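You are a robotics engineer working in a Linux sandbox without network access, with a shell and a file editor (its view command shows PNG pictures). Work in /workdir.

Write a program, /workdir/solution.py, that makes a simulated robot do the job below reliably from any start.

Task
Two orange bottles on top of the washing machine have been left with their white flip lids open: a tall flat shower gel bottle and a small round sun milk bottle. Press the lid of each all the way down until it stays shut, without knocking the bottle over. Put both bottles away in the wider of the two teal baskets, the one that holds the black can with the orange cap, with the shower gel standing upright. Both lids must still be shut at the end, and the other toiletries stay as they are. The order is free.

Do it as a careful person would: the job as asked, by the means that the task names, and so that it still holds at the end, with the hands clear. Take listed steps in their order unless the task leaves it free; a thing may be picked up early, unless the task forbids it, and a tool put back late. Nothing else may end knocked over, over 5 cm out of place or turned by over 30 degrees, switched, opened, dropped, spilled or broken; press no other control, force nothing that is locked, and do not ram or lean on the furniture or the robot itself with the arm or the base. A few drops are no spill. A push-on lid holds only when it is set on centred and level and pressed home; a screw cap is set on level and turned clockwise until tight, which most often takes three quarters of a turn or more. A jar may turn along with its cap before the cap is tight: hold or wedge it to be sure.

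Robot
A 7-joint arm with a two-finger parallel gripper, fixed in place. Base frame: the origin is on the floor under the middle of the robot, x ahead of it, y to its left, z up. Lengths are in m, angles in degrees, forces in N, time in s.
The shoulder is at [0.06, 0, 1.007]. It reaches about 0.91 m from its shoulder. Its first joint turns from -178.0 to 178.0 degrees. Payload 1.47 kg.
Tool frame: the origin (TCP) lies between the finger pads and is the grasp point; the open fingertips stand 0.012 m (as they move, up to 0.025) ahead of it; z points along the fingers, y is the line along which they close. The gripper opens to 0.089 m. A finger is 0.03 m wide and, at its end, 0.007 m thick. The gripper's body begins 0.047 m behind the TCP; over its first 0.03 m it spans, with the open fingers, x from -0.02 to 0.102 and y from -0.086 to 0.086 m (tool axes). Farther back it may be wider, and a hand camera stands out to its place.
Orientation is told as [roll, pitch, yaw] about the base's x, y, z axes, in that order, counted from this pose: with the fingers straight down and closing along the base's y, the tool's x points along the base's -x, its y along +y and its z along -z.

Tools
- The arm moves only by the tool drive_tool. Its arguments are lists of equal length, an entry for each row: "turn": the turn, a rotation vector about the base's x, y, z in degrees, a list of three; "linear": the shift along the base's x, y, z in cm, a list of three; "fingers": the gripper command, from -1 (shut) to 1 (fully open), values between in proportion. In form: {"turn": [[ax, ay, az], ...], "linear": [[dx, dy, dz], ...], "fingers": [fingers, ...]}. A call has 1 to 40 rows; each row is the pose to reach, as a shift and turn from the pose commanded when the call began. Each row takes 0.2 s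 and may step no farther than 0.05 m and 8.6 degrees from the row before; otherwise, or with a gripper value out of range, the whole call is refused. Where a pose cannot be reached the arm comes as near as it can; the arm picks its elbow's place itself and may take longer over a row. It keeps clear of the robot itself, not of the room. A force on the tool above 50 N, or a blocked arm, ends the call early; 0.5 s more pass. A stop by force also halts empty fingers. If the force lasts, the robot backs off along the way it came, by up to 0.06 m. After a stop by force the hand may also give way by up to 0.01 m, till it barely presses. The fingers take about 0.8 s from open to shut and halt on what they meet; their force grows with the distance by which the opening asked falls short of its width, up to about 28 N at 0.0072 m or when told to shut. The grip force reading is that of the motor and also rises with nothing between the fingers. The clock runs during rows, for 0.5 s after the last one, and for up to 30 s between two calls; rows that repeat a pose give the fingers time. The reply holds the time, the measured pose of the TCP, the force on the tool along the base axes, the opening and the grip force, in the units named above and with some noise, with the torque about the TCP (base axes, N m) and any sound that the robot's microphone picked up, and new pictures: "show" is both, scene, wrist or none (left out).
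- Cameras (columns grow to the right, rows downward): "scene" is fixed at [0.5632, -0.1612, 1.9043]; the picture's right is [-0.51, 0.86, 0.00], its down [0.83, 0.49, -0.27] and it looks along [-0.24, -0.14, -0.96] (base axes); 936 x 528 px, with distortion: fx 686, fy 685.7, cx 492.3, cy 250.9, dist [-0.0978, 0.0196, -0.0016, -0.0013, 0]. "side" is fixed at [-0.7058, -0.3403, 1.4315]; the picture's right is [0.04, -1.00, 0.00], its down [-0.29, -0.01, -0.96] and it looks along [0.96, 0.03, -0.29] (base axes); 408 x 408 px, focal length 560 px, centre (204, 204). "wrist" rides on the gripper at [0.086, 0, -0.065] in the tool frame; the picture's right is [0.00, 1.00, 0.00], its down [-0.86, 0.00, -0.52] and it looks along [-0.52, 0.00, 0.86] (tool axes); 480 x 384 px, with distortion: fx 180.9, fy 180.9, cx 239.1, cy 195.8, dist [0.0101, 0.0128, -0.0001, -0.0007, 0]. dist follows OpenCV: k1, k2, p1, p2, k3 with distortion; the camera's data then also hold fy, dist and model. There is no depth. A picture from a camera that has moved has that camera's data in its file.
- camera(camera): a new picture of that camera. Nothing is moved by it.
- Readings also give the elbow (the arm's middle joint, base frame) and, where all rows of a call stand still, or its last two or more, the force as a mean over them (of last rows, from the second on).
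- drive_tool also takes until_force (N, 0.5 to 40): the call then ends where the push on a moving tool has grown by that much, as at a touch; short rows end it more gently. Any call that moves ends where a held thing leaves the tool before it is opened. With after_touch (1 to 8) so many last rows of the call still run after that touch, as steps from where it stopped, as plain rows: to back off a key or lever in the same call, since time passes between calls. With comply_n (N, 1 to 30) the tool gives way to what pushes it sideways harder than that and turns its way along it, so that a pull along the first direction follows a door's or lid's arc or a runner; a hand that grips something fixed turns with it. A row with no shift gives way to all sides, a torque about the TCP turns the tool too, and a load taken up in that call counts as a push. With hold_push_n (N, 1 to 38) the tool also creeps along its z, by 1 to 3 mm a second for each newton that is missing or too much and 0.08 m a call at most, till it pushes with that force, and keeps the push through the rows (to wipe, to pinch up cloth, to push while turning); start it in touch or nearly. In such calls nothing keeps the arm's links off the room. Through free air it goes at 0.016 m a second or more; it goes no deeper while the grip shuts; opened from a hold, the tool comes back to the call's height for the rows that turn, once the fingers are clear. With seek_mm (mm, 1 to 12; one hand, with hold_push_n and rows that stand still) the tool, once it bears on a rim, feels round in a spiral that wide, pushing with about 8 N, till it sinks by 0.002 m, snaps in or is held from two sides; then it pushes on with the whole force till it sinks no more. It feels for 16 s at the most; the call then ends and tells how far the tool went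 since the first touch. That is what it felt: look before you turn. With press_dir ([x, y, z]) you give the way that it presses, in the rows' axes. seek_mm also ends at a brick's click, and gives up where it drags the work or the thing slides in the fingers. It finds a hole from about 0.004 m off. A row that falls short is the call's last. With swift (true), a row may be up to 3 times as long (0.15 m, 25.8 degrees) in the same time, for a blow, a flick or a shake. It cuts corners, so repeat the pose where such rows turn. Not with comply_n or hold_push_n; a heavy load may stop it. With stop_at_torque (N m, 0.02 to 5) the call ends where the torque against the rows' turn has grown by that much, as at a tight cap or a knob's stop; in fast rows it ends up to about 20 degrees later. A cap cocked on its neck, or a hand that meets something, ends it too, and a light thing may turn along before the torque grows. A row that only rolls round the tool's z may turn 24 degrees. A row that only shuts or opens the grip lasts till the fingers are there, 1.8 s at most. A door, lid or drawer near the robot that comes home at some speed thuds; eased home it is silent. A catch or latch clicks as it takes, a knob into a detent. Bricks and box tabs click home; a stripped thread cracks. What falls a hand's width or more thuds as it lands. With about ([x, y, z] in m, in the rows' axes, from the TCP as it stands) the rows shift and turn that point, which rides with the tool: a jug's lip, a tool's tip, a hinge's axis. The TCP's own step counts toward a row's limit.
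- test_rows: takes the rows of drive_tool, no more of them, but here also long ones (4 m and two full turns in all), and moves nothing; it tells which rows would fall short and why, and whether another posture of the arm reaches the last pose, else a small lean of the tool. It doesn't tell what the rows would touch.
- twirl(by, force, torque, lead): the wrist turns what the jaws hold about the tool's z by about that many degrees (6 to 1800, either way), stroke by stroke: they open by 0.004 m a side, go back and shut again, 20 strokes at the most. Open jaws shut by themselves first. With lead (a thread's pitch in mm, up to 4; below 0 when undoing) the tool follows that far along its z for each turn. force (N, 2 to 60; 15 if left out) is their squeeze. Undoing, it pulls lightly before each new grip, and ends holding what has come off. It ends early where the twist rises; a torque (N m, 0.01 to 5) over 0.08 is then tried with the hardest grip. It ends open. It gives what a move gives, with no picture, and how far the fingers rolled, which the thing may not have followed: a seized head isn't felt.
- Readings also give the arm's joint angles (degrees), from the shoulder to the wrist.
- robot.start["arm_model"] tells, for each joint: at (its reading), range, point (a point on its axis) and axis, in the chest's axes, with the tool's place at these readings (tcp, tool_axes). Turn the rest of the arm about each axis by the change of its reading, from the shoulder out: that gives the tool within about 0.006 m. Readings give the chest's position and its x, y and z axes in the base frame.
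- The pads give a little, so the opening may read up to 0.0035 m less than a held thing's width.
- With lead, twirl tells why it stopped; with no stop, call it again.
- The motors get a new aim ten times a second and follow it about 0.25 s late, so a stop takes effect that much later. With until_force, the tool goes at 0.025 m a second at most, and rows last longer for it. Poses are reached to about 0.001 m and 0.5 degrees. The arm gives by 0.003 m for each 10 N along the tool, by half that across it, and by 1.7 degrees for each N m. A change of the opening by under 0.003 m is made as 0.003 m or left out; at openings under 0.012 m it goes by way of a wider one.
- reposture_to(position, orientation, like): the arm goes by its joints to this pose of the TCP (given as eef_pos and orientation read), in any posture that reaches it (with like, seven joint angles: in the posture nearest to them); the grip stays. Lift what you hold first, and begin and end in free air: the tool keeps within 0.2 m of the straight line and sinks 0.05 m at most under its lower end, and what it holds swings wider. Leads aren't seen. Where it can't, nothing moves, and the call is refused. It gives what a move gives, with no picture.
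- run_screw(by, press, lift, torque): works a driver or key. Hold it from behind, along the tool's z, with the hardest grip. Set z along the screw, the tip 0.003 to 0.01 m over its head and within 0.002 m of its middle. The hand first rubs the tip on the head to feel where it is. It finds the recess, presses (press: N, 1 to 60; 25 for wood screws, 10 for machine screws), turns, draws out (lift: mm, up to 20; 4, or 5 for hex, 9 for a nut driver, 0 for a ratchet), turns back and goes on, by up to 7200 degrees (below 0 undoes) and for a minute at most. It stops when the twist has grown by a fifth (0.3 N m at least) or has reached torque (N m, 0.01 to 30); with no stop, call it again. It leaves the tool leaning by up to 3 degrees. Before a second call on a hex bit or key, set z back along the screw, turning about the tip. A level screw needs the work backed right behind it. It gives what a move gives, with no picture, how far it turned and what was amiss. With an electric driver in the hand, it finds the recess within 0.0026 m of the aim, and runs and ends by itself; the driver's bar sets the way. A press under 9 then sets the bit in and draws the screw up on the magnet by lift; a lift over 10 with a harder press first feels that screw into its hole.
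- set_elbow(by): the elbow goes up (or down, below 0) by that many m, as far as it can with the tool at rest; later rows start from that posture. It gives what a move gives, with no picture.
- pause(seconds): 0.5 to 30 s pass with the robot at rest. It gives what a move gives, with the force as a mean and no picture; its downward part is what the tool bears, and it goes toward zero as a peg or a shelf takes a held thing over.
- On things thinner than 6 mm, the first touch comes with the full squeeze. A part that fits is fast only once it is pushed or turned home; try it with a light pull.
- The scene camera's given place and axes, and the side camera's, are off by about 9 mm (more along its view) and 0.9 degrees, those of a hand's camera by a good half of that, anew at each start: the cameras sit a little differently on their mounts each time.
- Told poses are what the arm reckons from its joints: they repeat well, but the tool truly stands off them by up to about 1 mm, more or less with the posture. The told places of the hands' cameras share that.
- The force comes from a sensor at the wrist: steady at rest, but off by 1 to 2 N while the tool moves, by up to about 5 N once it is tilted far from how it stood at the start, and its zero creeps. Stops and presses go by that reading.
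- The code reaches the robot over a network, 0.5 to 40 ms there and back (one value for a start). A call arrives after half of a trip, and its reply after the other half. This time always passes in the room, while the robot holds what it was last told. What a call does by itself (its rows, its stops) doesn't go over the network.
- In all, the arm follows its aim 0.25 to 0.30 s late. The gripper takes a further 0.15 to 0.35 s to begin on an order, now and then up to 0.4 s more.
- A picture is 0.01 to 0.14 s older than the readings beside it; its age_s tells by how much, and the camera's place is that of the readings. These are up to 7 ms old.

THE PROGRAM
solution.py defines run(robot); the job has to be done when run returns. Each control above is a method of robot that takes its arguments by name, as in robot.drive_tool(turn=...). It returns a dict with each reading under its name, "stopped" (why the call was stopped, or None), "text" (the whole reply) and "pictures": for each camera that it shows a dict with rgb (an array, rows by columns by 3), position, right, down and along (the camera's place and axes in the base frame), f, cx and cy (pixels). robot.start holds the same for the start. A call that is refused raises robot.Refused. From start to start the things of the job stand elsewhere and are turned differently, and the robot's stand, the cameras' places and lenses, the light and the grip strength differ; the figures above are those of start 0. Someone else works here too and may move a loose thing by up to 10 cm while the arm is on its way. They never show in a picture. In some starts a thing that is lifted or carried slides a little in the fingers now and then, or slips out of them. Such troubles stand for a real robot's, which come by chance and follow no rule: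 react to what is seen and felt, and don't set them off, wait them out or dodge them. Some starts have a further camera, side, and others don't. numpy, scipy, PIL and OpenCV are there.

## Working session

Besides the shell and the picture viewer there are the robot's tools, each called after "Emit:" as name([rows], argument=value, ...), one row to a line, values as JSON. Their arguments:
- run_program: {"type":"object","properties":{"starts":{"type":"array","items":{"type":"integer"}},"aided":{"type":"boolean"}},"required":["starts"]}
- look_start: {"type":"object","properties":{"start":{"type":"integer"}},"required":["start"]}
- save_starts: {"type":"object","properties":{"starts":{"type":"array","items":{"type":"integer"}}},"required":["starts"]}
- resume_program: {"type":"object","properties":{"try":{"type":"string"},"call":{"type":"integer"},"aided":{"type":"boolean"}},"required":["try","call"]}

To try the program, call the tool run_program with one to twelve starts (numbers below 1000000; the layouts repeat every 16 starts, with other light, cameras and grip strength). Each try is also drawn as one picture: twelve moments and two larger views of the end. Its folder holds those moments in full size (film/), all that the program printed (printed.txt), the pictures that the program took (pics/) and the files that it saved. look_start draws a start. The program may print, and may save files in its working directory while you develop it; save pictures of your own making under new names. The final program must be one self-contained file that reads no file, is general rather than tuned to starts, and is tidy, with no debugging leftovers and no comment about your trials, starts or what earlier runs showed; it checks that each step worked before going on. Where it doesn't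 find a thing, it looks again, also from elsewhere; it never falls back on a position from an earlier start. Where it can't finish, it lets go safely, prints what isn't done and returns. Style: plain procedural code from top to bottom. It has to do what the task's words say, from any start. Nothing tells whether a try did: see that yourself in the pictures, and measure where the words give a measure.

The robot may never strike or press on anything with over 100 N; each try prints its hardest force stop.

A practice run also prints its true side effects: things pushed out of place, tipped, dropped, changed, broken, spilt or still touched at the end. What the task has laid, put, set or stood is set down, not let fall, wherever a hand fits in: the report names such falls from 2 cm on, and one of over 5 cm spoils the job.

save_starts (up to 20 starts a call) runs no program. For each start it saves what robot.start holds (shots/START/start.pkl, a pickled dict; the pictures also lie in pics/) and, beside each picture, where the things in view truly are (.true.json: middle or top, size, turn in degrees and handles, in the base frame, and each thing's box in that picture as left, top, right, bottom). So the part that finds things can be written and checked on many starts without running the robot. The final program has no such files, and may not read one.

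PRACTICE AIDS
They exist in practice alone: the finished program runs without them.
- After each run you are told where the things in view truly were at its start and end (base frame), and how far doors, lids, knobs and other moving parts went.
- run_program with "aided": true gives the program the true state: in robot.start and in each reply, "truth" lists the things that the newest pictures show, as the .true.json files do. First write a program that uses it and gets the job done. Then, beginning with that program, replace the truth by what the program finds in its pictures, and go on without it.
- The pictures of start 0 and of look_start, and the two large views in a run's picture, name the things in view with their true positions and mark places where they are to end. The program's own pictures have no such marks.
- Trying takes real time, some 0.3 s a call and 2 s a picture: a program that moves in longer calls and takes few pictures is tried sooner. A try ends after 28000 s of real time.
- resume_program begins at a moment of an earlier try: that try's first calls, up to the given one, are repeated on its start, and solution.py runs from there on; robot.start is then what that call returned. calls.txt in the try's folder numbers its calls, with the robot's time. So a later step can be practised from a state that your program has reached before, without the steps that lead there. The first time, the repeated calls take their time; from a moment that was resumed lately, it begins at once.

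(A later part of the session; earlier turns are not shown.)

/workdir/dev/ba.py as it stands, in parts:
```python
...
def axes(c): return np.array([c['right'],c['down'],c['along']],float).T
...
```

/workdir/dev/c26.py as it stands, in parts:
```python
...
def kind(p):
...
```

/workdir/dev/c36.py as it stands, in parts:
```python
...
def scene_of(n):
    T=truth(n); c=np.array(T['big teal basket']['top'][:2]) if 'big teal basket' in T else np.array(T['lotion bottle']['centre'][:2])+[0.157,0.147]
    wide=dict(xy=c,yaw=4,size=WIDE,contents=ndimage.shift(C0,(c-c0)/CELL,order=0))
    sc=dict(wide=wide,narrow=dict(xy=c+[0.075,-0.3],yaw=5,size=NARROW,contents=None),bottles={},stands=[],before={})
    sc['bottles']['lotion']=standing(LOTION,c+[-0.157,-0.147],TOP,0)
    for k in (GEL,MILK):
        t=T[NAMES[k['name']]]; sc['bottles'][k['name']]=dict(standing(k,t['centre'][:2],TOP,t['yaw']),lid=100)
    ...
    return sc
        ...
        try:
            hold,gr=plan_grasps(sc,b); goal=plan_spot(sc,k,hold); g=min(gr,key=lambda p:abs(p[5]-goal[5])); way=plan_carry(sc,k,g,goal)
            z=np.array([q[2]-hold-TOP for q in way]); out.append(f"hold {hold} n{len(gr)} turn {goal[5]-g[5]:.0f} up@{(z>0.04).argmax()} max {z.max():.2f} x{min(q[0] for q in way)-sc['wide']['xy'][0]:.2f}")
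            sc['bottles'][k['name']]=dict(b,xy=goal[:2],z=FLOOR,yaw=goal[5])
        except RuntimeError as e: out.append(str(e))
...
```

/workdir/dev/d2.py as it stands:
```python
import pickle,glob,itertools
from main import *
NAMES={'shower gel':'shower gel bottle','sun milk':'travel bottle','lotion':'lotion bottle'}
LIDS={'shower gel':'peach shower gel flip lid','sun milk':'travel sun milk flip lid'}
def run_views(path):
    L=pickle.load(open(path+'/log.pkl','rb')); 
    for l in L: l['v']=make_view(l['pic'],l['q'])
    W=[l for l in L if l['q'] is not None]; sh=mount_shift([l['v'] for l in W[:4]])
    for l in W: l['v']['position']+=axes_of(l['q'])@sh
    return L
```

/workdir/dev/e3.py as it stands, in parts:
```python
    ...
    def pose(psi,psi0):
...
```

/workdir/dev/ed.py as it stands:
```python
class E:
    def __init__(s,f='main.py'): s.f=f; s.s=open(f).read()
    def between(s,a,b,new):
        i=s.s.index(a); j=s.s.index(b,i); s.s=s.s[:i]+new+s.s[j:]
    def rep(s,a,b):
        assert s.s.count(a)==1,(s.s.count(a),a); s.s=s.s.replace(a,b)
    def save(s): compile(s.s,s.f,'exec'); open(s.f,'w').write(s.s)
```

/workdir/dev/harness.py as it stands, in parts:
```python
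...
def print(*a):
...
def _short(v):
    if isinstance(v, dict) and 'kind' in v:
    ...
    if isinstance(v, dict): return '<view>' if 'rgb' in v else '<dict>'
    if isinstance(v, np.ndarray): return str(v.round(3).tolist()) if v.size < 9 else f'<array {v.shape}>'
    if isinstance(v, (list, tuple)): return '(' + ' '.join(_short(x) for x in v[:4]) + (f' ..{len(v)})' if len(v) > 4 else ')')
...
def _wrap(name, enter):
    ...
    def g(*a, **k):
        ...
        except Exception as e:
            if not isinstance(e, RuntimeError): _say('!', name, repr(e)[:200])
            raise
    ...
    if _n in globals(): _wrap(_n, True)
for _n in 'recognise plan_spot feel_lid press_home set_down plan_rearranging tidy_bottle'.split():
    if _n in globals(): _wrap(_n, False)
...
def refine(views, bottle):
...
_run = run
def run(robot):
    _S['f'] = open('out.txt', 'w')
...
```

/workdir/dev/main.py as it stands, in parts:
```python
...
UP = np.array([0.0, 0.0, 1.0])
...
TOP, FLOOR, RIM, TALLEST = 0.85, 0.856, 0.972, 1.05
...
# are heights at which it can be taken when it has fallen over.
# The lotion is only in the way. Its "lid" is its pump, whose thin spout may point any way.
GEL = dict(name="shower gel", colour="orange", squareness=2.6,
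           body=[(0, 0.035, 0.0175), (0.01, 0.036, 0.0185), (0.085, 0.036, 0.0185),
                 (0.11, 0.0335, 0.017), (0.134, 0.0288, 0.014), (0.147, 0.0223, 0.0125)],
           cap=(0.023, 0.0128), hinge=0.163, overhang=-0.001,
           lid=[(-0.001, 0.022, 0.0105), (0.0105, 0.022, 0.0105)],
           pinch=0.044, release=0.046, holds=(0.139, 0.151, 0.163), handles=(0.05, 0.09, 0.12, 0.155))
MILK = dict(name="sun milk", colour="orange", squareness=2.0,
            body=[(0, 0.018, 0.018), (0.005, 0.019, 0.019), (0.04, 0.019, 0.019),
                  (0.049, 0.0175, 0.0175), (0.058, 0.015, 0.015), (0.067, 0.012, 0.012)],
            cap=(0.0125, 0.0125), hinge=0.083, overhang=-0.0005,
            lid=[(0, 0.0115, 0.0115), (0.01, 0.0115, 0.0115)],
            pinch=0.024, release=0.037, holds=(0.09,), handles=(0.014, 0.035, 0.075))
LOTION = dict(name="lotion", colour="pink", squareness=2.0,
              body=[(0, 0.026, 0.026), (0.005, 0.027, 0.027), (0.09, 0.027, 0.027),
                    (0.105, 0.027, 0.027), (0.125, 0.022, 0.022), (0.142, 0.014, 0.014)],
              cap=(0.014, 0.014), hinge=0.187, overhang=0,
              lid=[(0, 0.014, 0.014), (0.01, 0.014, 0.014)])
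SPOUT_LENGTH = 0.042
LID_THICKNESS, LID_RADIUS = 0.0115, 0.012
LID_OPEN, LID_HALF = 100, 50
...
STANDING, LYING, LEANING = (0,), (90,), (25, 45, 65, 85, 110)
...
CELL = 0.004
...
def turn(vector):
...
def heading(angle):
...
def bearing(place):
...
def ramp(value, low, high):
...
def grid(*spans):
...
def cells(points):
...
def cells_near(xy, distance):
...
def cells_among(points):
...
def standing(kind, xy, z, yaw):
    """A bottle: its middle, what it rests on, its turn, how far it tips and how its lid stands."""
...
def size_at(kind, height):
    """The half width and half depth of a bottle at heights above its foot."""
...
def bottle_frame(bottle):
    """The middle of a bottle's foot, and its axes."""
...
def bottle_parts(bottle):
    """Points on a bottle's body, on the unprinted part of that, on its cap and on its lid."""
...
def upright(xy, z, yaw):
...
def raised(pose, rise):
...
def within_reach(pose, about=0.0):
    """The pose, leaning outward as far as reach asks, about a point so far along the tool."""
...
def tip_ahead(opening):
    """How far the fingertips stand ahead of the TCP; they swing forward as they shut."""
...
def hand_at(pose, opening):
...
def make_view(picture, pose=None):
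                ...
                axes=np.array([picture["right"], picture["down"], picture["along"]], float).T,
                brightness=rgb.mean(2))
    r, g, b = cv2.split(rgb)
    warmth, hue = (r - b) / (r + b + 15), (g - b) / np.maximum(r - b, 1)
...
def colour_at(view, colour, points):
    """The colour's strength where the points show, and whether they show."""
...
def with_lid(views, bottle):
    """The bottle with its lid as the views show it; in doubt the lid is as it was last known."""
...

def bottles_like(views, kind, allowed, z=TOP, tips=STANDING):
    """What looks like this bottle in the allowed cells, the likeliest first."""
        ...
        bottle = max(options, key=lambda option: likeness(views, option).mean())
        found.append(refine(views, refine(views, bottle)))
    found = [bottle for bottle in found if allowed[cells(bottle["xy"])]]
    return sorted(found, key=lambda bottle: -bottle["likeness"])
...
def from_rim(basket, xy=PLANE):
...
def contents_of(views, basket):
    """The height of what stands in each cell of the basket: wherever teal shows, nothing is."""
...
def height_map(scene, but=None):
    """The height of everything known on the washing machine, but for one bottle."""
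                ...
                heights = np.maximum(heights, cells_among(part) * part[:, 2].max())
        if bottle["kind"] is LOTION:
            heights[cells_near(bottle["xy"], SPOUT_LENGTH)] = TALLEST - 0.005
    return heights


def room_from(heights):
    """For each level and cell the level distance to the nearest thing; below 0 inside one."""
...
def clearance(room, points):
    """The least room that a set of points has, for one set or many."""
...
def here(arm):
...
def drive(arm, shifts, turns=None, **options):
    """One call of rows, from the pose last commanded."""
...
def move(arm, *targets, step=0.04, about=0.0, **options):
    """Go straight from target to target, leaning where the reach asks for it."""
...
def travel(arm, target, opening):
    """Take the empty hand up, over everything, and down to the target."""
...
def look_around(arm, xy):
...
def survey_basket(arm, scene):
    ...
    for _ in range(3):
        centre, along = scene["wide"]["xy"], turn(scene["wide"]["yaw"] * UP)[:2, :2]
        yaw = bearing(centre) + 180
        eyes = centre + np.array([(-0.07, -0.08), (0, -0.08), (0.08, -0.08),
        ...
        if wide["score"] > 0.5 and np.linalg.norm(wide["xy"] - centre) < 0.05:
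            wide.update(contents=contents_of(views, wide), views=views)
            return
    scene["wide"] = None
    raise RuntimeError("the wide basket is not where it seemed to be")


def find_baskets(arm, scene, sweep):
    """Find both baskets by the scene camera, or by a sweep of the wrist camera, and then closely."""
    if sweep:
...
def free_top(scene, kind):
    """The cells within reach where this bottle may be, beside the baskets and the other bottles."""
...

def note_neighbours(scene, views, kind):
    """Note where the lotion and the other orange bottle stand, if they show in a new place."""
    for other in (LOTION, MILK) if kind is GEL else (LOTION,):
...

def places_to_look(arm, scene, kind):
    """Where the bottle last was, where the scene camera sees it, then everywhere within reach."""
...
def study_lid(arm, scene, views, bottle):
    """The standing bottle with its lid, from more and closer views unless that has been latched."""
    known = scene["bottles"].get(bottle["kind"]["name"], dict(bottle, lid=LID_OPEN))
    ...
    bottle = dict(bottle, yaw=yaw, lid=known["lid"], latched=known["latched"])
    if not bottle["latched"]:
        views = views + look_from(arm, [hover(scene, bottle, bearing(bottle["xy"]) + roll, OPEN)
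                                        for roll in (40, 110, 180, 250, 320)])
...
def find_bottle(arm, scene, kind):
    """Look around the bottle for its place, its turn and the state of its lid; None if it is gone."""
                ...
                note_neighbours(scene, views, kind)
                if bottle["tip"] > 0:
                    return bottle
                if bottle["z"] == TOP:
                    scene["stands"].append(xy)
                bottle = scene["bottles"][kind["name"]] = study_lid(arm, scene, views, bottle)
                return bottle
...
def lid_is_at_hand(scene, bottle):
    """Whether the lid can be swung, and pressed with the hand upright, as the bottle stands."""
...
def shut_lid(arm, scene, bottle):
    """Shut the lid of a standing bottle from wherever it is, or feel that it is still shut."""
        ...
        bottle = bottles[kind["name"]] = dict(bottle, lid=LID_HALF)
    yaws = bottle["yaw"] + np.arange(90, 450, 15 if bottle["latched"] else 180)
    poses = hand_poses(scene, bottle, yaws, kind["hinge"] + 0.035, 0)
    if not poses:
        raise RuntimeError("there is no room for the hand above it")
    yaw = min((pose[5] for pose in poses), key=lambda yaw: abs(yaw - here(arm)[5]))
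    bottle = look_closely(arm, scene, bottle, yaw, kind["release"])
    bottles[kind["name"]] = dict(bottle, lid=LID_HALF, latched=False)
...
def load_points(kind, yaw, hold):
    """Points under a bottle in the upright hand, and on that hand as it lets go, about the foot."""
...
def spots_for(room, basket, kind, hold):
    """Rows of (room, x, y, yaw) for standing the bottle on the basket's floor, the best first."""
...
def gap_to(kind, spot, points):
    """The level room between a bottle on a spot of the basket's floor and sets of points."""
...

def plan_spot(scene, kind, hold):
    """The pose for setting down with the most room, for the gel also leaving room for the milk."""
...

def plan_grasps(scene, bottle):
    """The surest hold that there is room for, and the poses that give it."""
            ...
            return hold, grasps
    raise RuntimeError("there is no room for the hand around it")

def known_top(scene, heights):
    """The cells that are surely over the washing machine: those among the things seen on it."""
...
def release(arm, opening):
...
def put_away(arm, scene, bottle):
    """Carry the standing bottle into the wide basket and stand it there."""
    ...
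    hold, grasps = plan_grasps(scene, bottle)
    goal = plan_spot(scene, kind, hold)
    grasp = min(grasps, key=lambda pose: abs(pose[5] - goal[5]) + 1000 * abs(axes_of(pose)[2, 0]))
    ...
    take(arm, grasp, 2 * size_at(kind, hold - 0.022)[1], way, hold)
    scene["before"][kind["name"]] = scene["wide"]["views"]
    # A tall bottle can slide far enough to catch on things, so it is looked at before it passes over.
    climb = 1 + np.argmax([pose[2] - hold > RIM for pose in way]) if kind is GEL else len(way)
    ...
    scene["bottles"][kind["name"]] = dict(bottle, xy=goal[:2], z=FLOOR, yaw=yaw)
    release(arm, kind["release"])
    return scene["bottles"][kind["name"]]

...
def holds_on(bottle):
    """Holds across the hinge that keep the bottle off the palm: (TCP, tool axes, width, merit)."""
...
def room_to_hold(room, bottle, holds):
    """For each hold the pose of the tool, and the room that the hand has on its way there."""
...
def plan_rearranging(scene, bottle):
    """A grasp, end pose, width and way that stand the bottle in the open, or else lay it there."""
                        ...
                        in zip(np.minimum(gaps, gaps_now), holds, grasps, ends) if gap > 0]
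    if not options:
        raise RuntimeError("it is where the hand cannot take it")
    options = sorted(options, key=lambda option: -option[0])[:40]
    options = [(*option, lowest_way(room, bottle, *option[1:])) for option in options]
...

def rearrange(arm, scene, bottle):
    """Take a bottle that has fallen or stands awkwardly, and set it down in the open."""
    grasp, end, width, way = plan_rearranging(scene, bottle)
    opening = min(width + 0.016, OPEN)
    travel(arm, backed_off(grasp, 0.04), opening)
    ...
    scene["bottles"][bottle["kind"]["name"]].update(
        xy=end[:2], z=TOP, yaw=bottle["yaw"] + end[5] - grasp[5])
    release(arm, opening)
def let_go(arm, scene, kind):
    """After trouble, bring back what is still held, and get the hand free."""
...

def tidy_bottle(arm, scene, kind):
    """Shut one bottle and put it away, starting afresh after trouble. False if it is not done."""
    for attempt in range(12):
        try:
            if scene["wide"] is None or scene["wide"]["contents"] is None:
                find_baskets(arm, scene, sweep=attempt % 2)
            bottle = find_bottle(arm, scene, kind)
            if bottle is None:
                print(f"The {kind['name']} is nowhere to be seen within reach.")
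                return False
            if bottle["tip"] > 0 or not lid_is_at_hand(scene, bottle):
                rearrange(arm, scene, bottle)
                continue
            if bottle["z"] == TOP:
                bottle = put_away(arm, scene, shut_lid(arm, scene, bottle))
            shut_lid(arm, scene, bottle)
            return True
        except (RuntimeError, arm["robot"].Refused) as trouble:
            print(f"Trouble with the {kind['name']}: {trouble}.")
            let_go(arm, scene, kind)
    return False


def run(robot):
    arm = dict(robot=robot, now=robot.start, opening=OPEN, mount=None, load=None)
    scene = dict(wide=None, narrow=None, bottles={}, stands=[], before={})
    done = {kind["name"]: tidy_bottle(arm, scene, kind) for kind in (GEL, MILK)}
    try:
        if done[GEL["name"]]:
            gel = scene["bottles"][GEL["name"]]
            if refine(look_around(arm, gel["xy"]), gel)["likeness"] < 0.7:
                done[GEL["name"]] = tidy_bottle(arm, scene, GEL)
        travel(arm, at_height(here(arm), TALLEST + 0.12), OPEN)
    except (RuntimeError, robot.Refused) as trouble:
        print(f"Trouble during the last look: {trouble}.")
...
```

```bash
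cd /workdir/dev; python - <<'EOF'
from ed import E
e=E()
e.rep('''# The lotion is only in the way. Its "lid" is its pump, whose thin spout may point any way.
''','''# The lotion is only in the way. Its "lid" is its pump, from which a thin spout stands out.
''')
e.rep('SPOUT_LENGTH = 0.042\n','SPOUT_LENGTH, SPOUT_HEIGHT = 0.043, 0.19\n')
e.rep('''        if bottle["kind"] is LOTION:
            heights[cells_near(bottle["xy"], SPOUT_LENGTH)] = TALLEST - 0.005
''','''        for way in bottle.get("spouts", []):
            spout = np.array([[0, 0], [0, 0], [1, 1]]).T
''')
e.between('''        for way in bottle.get("spouts"''','''    return heights


def room_from''','''        for way in bottle.get("spouts", []):
            spout = grid([0, SPOUT_LENGTH], [-0.003, 0.003]) @ turn(way * UP)[:2, :2].T
            heights[cells_among(bottle["xy"] + spout) > 0] = TOP + SPOUT_HEIGHT + 0.005
''')
e.rep('''                brightness=rgb.mean(2))
''','''                brightness=rgb.mean(2), white=rgb.min(2) / np.percentile(rgb[::4, ::4].min(2), 90))
''')
e.rep('''def bottles_like(''','''def spout_ways(views, lotion):
    """The ways that the lotion's spout may point: those in which every view shows white."""
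    ways = np.arange(0, 360, 6)
    spouts = np.r_[lotion["xy"], TOP + SPOUT_HEIGHT] + np.array(
        [np.outer(np.linspace(0.02, 0.036, 6), heading(way)) for way in ways])
    white, seen = np.moveaxis([colour_at(view, "white", spouts) for view in views], 1, 0)
    dark = (ramp(white, 0.8, 0.35) * seen).sum((0, 2)) / (seen.sum((0, 2)) + 1)
    return ways[dark < dark.min() + 0.03]


def bottles_like(''')
e.between('def note_neighbours','def places_to_look','''def note_neighbours(arm, scene, views, kind):
    """Note where the lotion and the other orange bottle stand, if they show in a new place."""
    for other in (LOTION, MILK) if kind is GEL else (LOTION,):
        found = bottles_like(views, other, free_top(scene, other))
        if not found or found[0]["likeness"] < 0.55:
            continue
        seen, known = found[0], scene["bottles"].get(other["name"])
        if known is not None and np.linalg.norm(seen["xy"] - known["xy"]) < 0.012:
            continue
        if other is LOTION:
            closer = views + look_around(arm, seen["xy"])
            seen = refine(closer, seen)
            seen["spouts"] = spout_ways(closer, seen)
        else:
            seen = with_lid(views, dict(seen, lid=LID_OPEN))
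        scene["bottles"][other["name"]] = seen
        scene["stands"].append(seen["xy"])


''')
e.rep("note_neighbours(scene, views, kind)\n                if","note_neighbours(arm, scene, views, kind)\n                if")
# both ends of a fallen bottle are tried
e.rep('''        found.append(refine(views, refine(views, bottle)))
''','''        for flip in (0,) if tips is STANDING else (0, 180):
            turned = dict(bottle, yaw=bottle["yaw"] + flip)
            found.append(refine(views, refine(views, turned)))
''')
# closer views whenever the lid does not look shut
e.rep('''    if not bottle["latched"]:
        views = views''','''    if not with_lid(views, bottle)["latched"]:
        views = views''')
e.rep("from more and closer views unless that has been latched.","from more and closer views unless it is still latched.")
e.rep('''15 if bottle["latched"] else 180)''','''180 if bottle["lid"] else 15)''')
e.rep('''    yaw = min((pose[5] for pose in poses), key=lambda yaw: abs(yaw - here(arm)[5]))
''','''    yaw = min((pose[5] for pose in poses), key=lambda yaw: abs(yaw - here(arm)[5]))
''')
e.rep('''            wide.update(contents=contents_of(views, wide), views=views)
            return
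''','''            wide.update(contents=contents_of(views, wide), views=views)
            if old["contents"] is not None and np.linalg.norm(wide["xy"] - centre) < 0.004:
                # A bottle in the basket hides floor that was seen to be free before it came.
                for bottle in scene["bottles"].values():
                    near = cells_near(bottle["xy"], 0.07) & (from_rim(wide, bottle["xy"]) < 0)
                    wide["contents"][near] = np.minimum(wide["contents"], old["contents"])[near]
            return
''')
e.rep('''        centre, along = scene["wide"]["xy"], turn(scene["wide"]["yaw"] * UP)[:2, :2]
''','''        old = scene["wide"]
        centre, along = old["xy"], turn(old["yaw"] * UP)[:2, :2]
''')
e.save()
h=E('harness.py'); h.rep("plan_rearranging tidy_bottle","plan_rearranging spout_ways tidy_bottle"); h.rep("if v.size < 9 else","if v.size < 20 else"); h.save()
c=E('c36.py'); c.rep("standing(LOTION,c+[-0.157,-0.147],TOP,0)","dict(standing(LOTION,c+[-0.157,-0.147],TOP,0),spouts=[156,162,168])"); c.save()
EOF
python c36.py; cat > c39.py <<'EOF'
from d2 import *
L=run_views('../runs/014_start19'); V=[l for l in L if l['t']>130 and 'look_around' in l['by']]
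for i in range(0,16,4):
    vs=[l['v'] for l in V[i:i+4]]
    print([(b['xy'].round(3).tolist(),round(b['yaw']),round(b['likeness'],2)) for b in bottles_like(vs,GEL,cells_near([0.4,-0.5],0.15),TOP,LYING)[:2]])
EOF
python c39.py
```

```text
0 0.095 | ok sw [0.025, -25.0, 180.0] press 2 hold 0.139 n1 turn -7 up@0 max 0.22 x-0.20 | ok sw [0.016, -10.0, 0.0] press 2 hold 0.09 n13 turn -4 up@7 max 0.17 x-0.28
1 0.104 | ok sw [0.01, 5.0, 0.0] press 2 hold 0.139 n1 turn 50 up@0 max 0.24 x-0.16 | ok sw [0.018, 0.0, 180.0] press 2 hold 0.09 n15 turn 51 up@6 max 0.17 x-0.25
2 0.150 | ok sw [0.025, -25.0, 180.0] press 2 hold 0.139 n2 turn -65 up@4 max 0.24 x-0.23 | ok sw [0.013, -10.0, 180.0] press 1 hold 0.09 n11 turn 116 up@7 max 0.16 x-0.27
3 0.127 | ok sw [0.025, -25.0, 180.0] press 2 hold 0.139 n1 turn 178 up@1 max 0.24 x-0.16 | ok sw [0.016, -35.0, 0.0] press 1 hold 0.09 n11 turn 33 up@4 max 0.17 x-0.20
4 0.092 | MOVE sw [-1, 0, 0] press 2 hold 0.139 n2 turn -55 up@0 max 0.22 x-0.24 | ok sw [0.025, -25.0, 180.0] press 2 hold 0.09 n16 turn 42 up@3 max 0.16 x-0.24
5 0.133 | ok sw [0.016, -10.0, 180.0] press 2 hold 0.139 n2 turn -43 up@2 max 0.24 x-0.24 | MOVE sw [-0.001, -55.0, 0.0] press 1 hold 0.09 n1 turn 99 up@7 max 0.16 x-0.25
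6 0.088 | ok sw [0.024, -25.0, 180.0] press 2 hold 0.139 n1 turn 192 up@0 max 0.24 x-0.16 | ok sw [0.025, -25.0, 0.0] press 2 hold 0.09 n13 turn 24 up@2 max 0.17 x-0.19
7 0.145 | ok sw [0.025, -25.0, 180.0] press 2 hold 0.139 n1 turn 138 up@2 max 0.22 x-0.22 | ok sw [0.012, -40.0, 0.0] press 1 hold 0.09 n11 turn 28 up@8 max 0.16 x-0.24
8 0.110 | ok sw [0.024, -20.0, 180.0] press 2 hold 0.139 n1 turn 21 up@2 max 0.22 x-0.20 | ok sw [0.006, 0.0, 180.0] press 1 hold 0.09 n11 turn 2 up@7 max 0.17 x-0.24
9 0.144 | ok sw [0.017, -15.0, 180.0] press 1 hold 0.139 n1 turn 82 up@2 max 0.24 x-0.17 | ok sw [0.019, -35.0, 180.0] press 2 hold 0.09 n11 turn -25 up@4 max 0.17 x-0.18
10 0.110 | ok sw [0.022, -15.0, 180.0] press 2 hold 0.139 n1 turn 169 up@2 max 0.24 x-0.18 | ok sw [0.018, -40.0, 180.0] press 1 hold 0.09 n7 turn 164 up@1 max 0.22 x-0.17
11 0.083 | ok sw [0.025, -25.0, 180.0] press 2 hold 0.163 n2 turn -11 up@0 max 0.16 x-0.24 | ok sw [0.016, 5.0, 0.0] press 1 hold 0.09 n8 turn 232 up@6 max 0.16 x-0.24
12 0.110 | ok sw [0.025, -25.0, 0.0] press 2 hold 0.139 n1 turn 186 up@2 max 0.24 x-0.18 | ok sw [0.019, -5.0, 0.0] press 2 hold 0.09 n12 turn 35 up@2 max 0.17 x-0.19
13 0.120 | ok sw [0.024, -20.0, 180.0] press 2 hold 0.139 n1 turn 182 up@1 max 0.24 x-0.16 | ok sw [0.011, 5.0, 0.0] press 1 hold 0.09 n10 turn 30 up@2 max 0.17 x-0.16
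14 0.101 | ok sw [0.025, -25.0, 180.0] press 2 hold 0.139 n1 turn 32 up@0 max 0.24 x-0.16 | ok sw [0.009, -5.0, 180.0] press 1 hold 0.09 n11 turn 2 up@4 max 0.17 x-0.18
15 0.136 | ok sw [0.018, -15.0, 180.0] press 2 hold 0.139 n1 turn 196 up@2 max 0.24 x-0.19 | ok sw [-0.0, -5.0, 180.0] press 1 hold 0.09 n11 turn 22 up@2 max 0.17 x-0.17
[([0.404, -0.52], 185, np.float64(0.87)), ([0.402, -0.5], 368, np.float64(0.86))]
[([0.406, -0.519], 185, np.float64(0.86)), ([0.402, -0.495], 8, np.float64(0.83))]
[([0.405, -0.52], 185, np.float64(0.85)), ([0.402, -0.498], 7, np.float64(0.83))]
[([0.406, -0.519], 185, np.float64(0.86)), ([0.402, -0.495], 8, np.float64(0.83))]
```

```bash
cd /workdir/dev; python - <<'EOF'
from ed import E
e=E()
e.between('def plan_spot','def plan_grasps','''def plan_spot(scene, kind, hold, grasps):
    """The pose for setting down with the most room, also for a bottle that is still to come."""
    room, other = room_from(height_map(scene, kind)), MILK if kind is GEL else GEL
    spots = spots_for(room, scene["wide"], kind, hold)
    if not len(spots):
        raise LookupError("no free place for it shows in the basket")
    spots = spots[::len(spots) // 1200 + 1]
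    merits = spots[:, 0]
    later = spots_for(room, scene["wide"], other, other["holds"][0])
    if len(later) and other["name"] not in scene["placed"]:
        later = later[::len(later) // 150 + 1]
        needed = np.array([np.concatenate(load_points(other, yaw, other["holds"][0])) + [x, y, FLOOR]
                           for _, x, y, yaw in later])
        left = [np.minimum(gap_to(kind, spot, needed) - CELL, later[:, 0]).max() for spot in spots]
        merits = np.minimum(merits, left) + 0.1 * (merits + left)
    turns = np.abs(spots[:, 3:] - [grasp[5] for grasp in grasps]).min(1)
    _, x, y, yaw = spots[np.argmax(merits - 5e-6 * turns)]
    return upright([x, y], FLOOR + hold, yaw)


''')
e.rep('goal = plan_spot(scene, kind, hold)','goal = plan_spot(scene, kind, hold, grasps)')
e.rep('RuntimeError("there is no room for the hand around it")','LookupError("there is no room for the hand around it")')
e.rep('RuntimeError("there is no room for the hand above it")','LookupError("there is no room for the hand above it")')
e.rep('''    scene["before"][kind["name"]] = scene["wide"]["views"]
''','''    if bottle["z"] == TOP:
        scene["before"][kind["name"]] = scene["wide"]["views"]
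''')
e.rep('''    release(arm, kind["release"])
''','''    scene["placed"].add(kind["name"])
    release(arm, kind["release"])
''')
e.rep('stands=[], before={})','stands=[], before={}, placed=set())')
e.rep('''    if not options:
        raise RuntimeError("it is where the hand cannot take it")
''','''    if not options:
        return None
''')
e.between('def rearrange','    opening = min(width + 0.016','''def plan_dragging(scene, bottle):
    """The shut fingertips' pose on a lying bottle, and a shift that gives room to take it."""
    kind, heights, (foot, axes) = bottle["kind"], height_map(scene, bottle["kind"]), bottle_frame(bottle)
    room, holds, body = room_from(heights), holds_on(bottle), np.concatenate(bottle_parts(bottle))
    beyond = ndimage.distance_transform_edt(~known_top(scene, heights)) * CELL
    touch = foot + 0.4 * kind["hinge"] * axes[:, 2] + (size_at(kind, 0)[1] + tip_ahead(0)) * UP
    poses = [upright(touch[:2], touch[2], bearing(touch) + roll) for roll in range(30, 331, 15)]
    hands = np.array([hand_at(within_reach(pose, tip_ahead(0)), 0) for pose in poses])
    wanted, options = np.minimum(clearance(room, body) + 0.002 * np.arange(-1, 7), 0.006), []
    # A round bottle would roll away if it were dragged sideways.
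    for way, length in grid(range(90, 450, 20 if kind is GEL else 180), [0.025, 0.05, 0.075, 0.1]):
        shifts = np.outer(np.linspace(0, length, 8), heading(bottle["yaw"] + way))
        gaps, moved = clearance(room, body + shifts[:, None]), bottle["xy"] + shifts[-1, :2]
        free = clearance(room, hands[:, None] + shifts[:, None]).min(1)
        if (gaps >= wanted).all() and free.max() > 0 and beyond[cells(moved)] < 0.01:
            merit = max(room_to_hold(room, dict(bottle, xy=moved), holds)[1].max(), 0)
            options.append((merit + 0.2 * (gaps[-1] - gaps[0]), poses[free.argmax()], shifts))
    merit, pose, shifts = max(options, key=lambda option: option[0], default=(0, None, None))
    if merit < 0.002:
        raise LookupError("it is where the hand cannot take it")
    return pose, shifts


def drag(arm, scene, bottle):
    """Bear on a lying bottle with the shut fingertips and draw it away from its neighbours."""
    pose, shifts = plan_dragging(scene, bottle)
    travel(arm, raised(pose, 0.02), 0)
    if not move(arm, raised(pose, -0.012), about=tip_ahead(0), until_force=3):
        raise RuntimeError("it was not under the fingertips")
    drive(arm, np.r_[np.zeros((6, 3)), np.linspace(0, shifts[-1], 16)], hold_push_n=8)
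    drive(arm, np.outer([0.005, 0.01, 0.03], UP))
    scene["bottles"][bottle["kind"]["name"]]["xy"] = bottle["xy"] + shifts[-1, :2]


def rearrange(arm, scene, bottle):
    """Take a bottle that has fallen or stands awkwardly, and set it down in the open."""
    plan = plan_rearranging(scene, bottle)
    if plan is None and bottle["tip"] in LYING:
        drag(arm, scene, bottle)
        return
    if plan is None:
        raise LookupError("it is where the hand cannot take it")
    scene["placed"].discard(bottle["kind"]["name"])
    grasp, end, width, way = plan
''')
e.rep('''                if bottle["tip"] > 0:
                    return bottle
''','''                if bottle["tip"] > 0:
                    known.update(z=bottle["z"], yaw=bottle["yaw"], tip=bottle["tip"])
                    return bottle
''')
e.rep('''        xy=end[:2], z=TOP, yaw=bottle["yaw"] + end[5] - grasp[5])''','''        xy=end[:2], z=TOP, tip=0, yaw=bottle["yaw"] + end[5] - grasp[5])''')
e.between('def tidy_bottle','def run(','''def tidy_bottle(arm, scene, kind):
    """Shut one bottle and put it away, starting afresh after trouble. False if it is not done."""
    dead_ends = 0
    for attempt in range(14):
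        try:
            if scene["wide"] is None or scene["wide"]["contents"] is None:
                find_baskets(arm, scene, sweep=attempt % 2)
            bottle = find_bottle(arm, scene, kind)
            if bottle is None:
                print(f"The {kind['name']} is nowhere to be seen within reach.")
                return False
            if bottle["tip"] > 0 or not lid_is_at_hand(scene, bottle):
                rearrange(arm, scene, bottle)
                continue
            if bottle["z"] == TOP or kind["name"] not in scene["placed"]:
                bottle = put_away(arm, scene, shut_lid(arm, scene, bottle))
            shut_lid(arm, scene, bottle)
            return True
        except LookupError as trouble:
            print(f"No way to go on with the {kind['name']}: {trouble}.")
            dead_ends += 1
            if dead_ends == 3:
                break
        except (RuntimeError, arm["robot"].Refused) as trouble:
            print(f"Trouble with the {kind['name']}: {trouble}.")
            let_go(arm, scene, kind)
    return False


''')
e.rep('''    try:
        if done[GEL["name"]]:
            gel = scene["bottles"][GEL["name"]]
            if refine(look_around(arm, gel["xy"]), gel)["likeness"] < 0.7:
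                done[GEL["name"]] = tidy_bottle(arm, scene, GEL)
''','''    try:
        gel = scene["bottles"].get(GEL["name"])
        if gel and not (done[GEL["name"]]
                        and refine(look_around(arm, gel["xy"]), gel)["likeness"] > 0.7):
            done[GEL["name"]] = tidy_bottle(arm, scene, GEL)
''')
e.save()
h=E('harness.py'); h.rep("plan_rearranging spout_ways","plan_rearranging plan_dragging spout_ways"); h.rep("isinstance(e, RuntimeError)","type(e) in (RuntimeError, LookupError)"); h.save()
c=E('c36.py'); c.rep("plan_spot(sc,k,hold)","plan_spot(sc,k,hold,gr)"); c.rep("before={}","before={},placed=set()"); c.rep("            sc['bottles'][k['name']]=dict(b,xy=goal","            sc['placed'].add(k['name']); sc['bottles'][k['name']]=dict(b,xy=goal"); c.save()
EOF
cat > c40.py <<'EOF'
from c36 import *; import time
sc=scene_of(3); b=dict(standing(GEL,[0.405,-0.52],TOP,185),tip=90)
for rep in range(2):
    t0=time.time(); p=plan_rearranging(sc,b); print(p and [np.round(x,3) for x in p[:3]],time.time()-t0)
    try:
        pose,sh=plan_dragging(sc,b); print(pose.round(3),sh[-1].round(3),time.time()-t0)
        p=plan_rearranging(sc,dict(b,xy=b['xy']+sh[-1,:2])); print(' then',p and [np.round(x,3) for x in p[:3]])
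    except LookupError as e: print(e)
    sc['bottles'].pop('sun milk',None)
sc=scene_of(3); k=MILK; hold,gr=plan_grasps(sc,sc['bottles']['sun milk']); t0=time.time(); g=plan_spot(sc,k,hold,gr); print(g[:2]-sc['wide']['xy'],g[5],time.time()-t0)
sc['bottles']['sun milk']=standing(MILK,g[:2],FLOOR,0); print(spots_for(room_from(height_map(sc,GEL)),sc['wide'],GEL,0.139)[:2])
EOF
python c40.py
```

```text
None 2.963510036468506
it is where the hand cannot take it
None 2.8280117511749268
it is where the hand cannot take it
[-0.028  0.074] 255.15702962654194 2.398216962814331
[[ 9.99999978e-03  5.40000000e-01 -1.04000000e-01  2.55157030e+02]
 [ 9.20000020e-03  5.40000000e-01 -1.04000000e-01  2.65157030e+02]]
```

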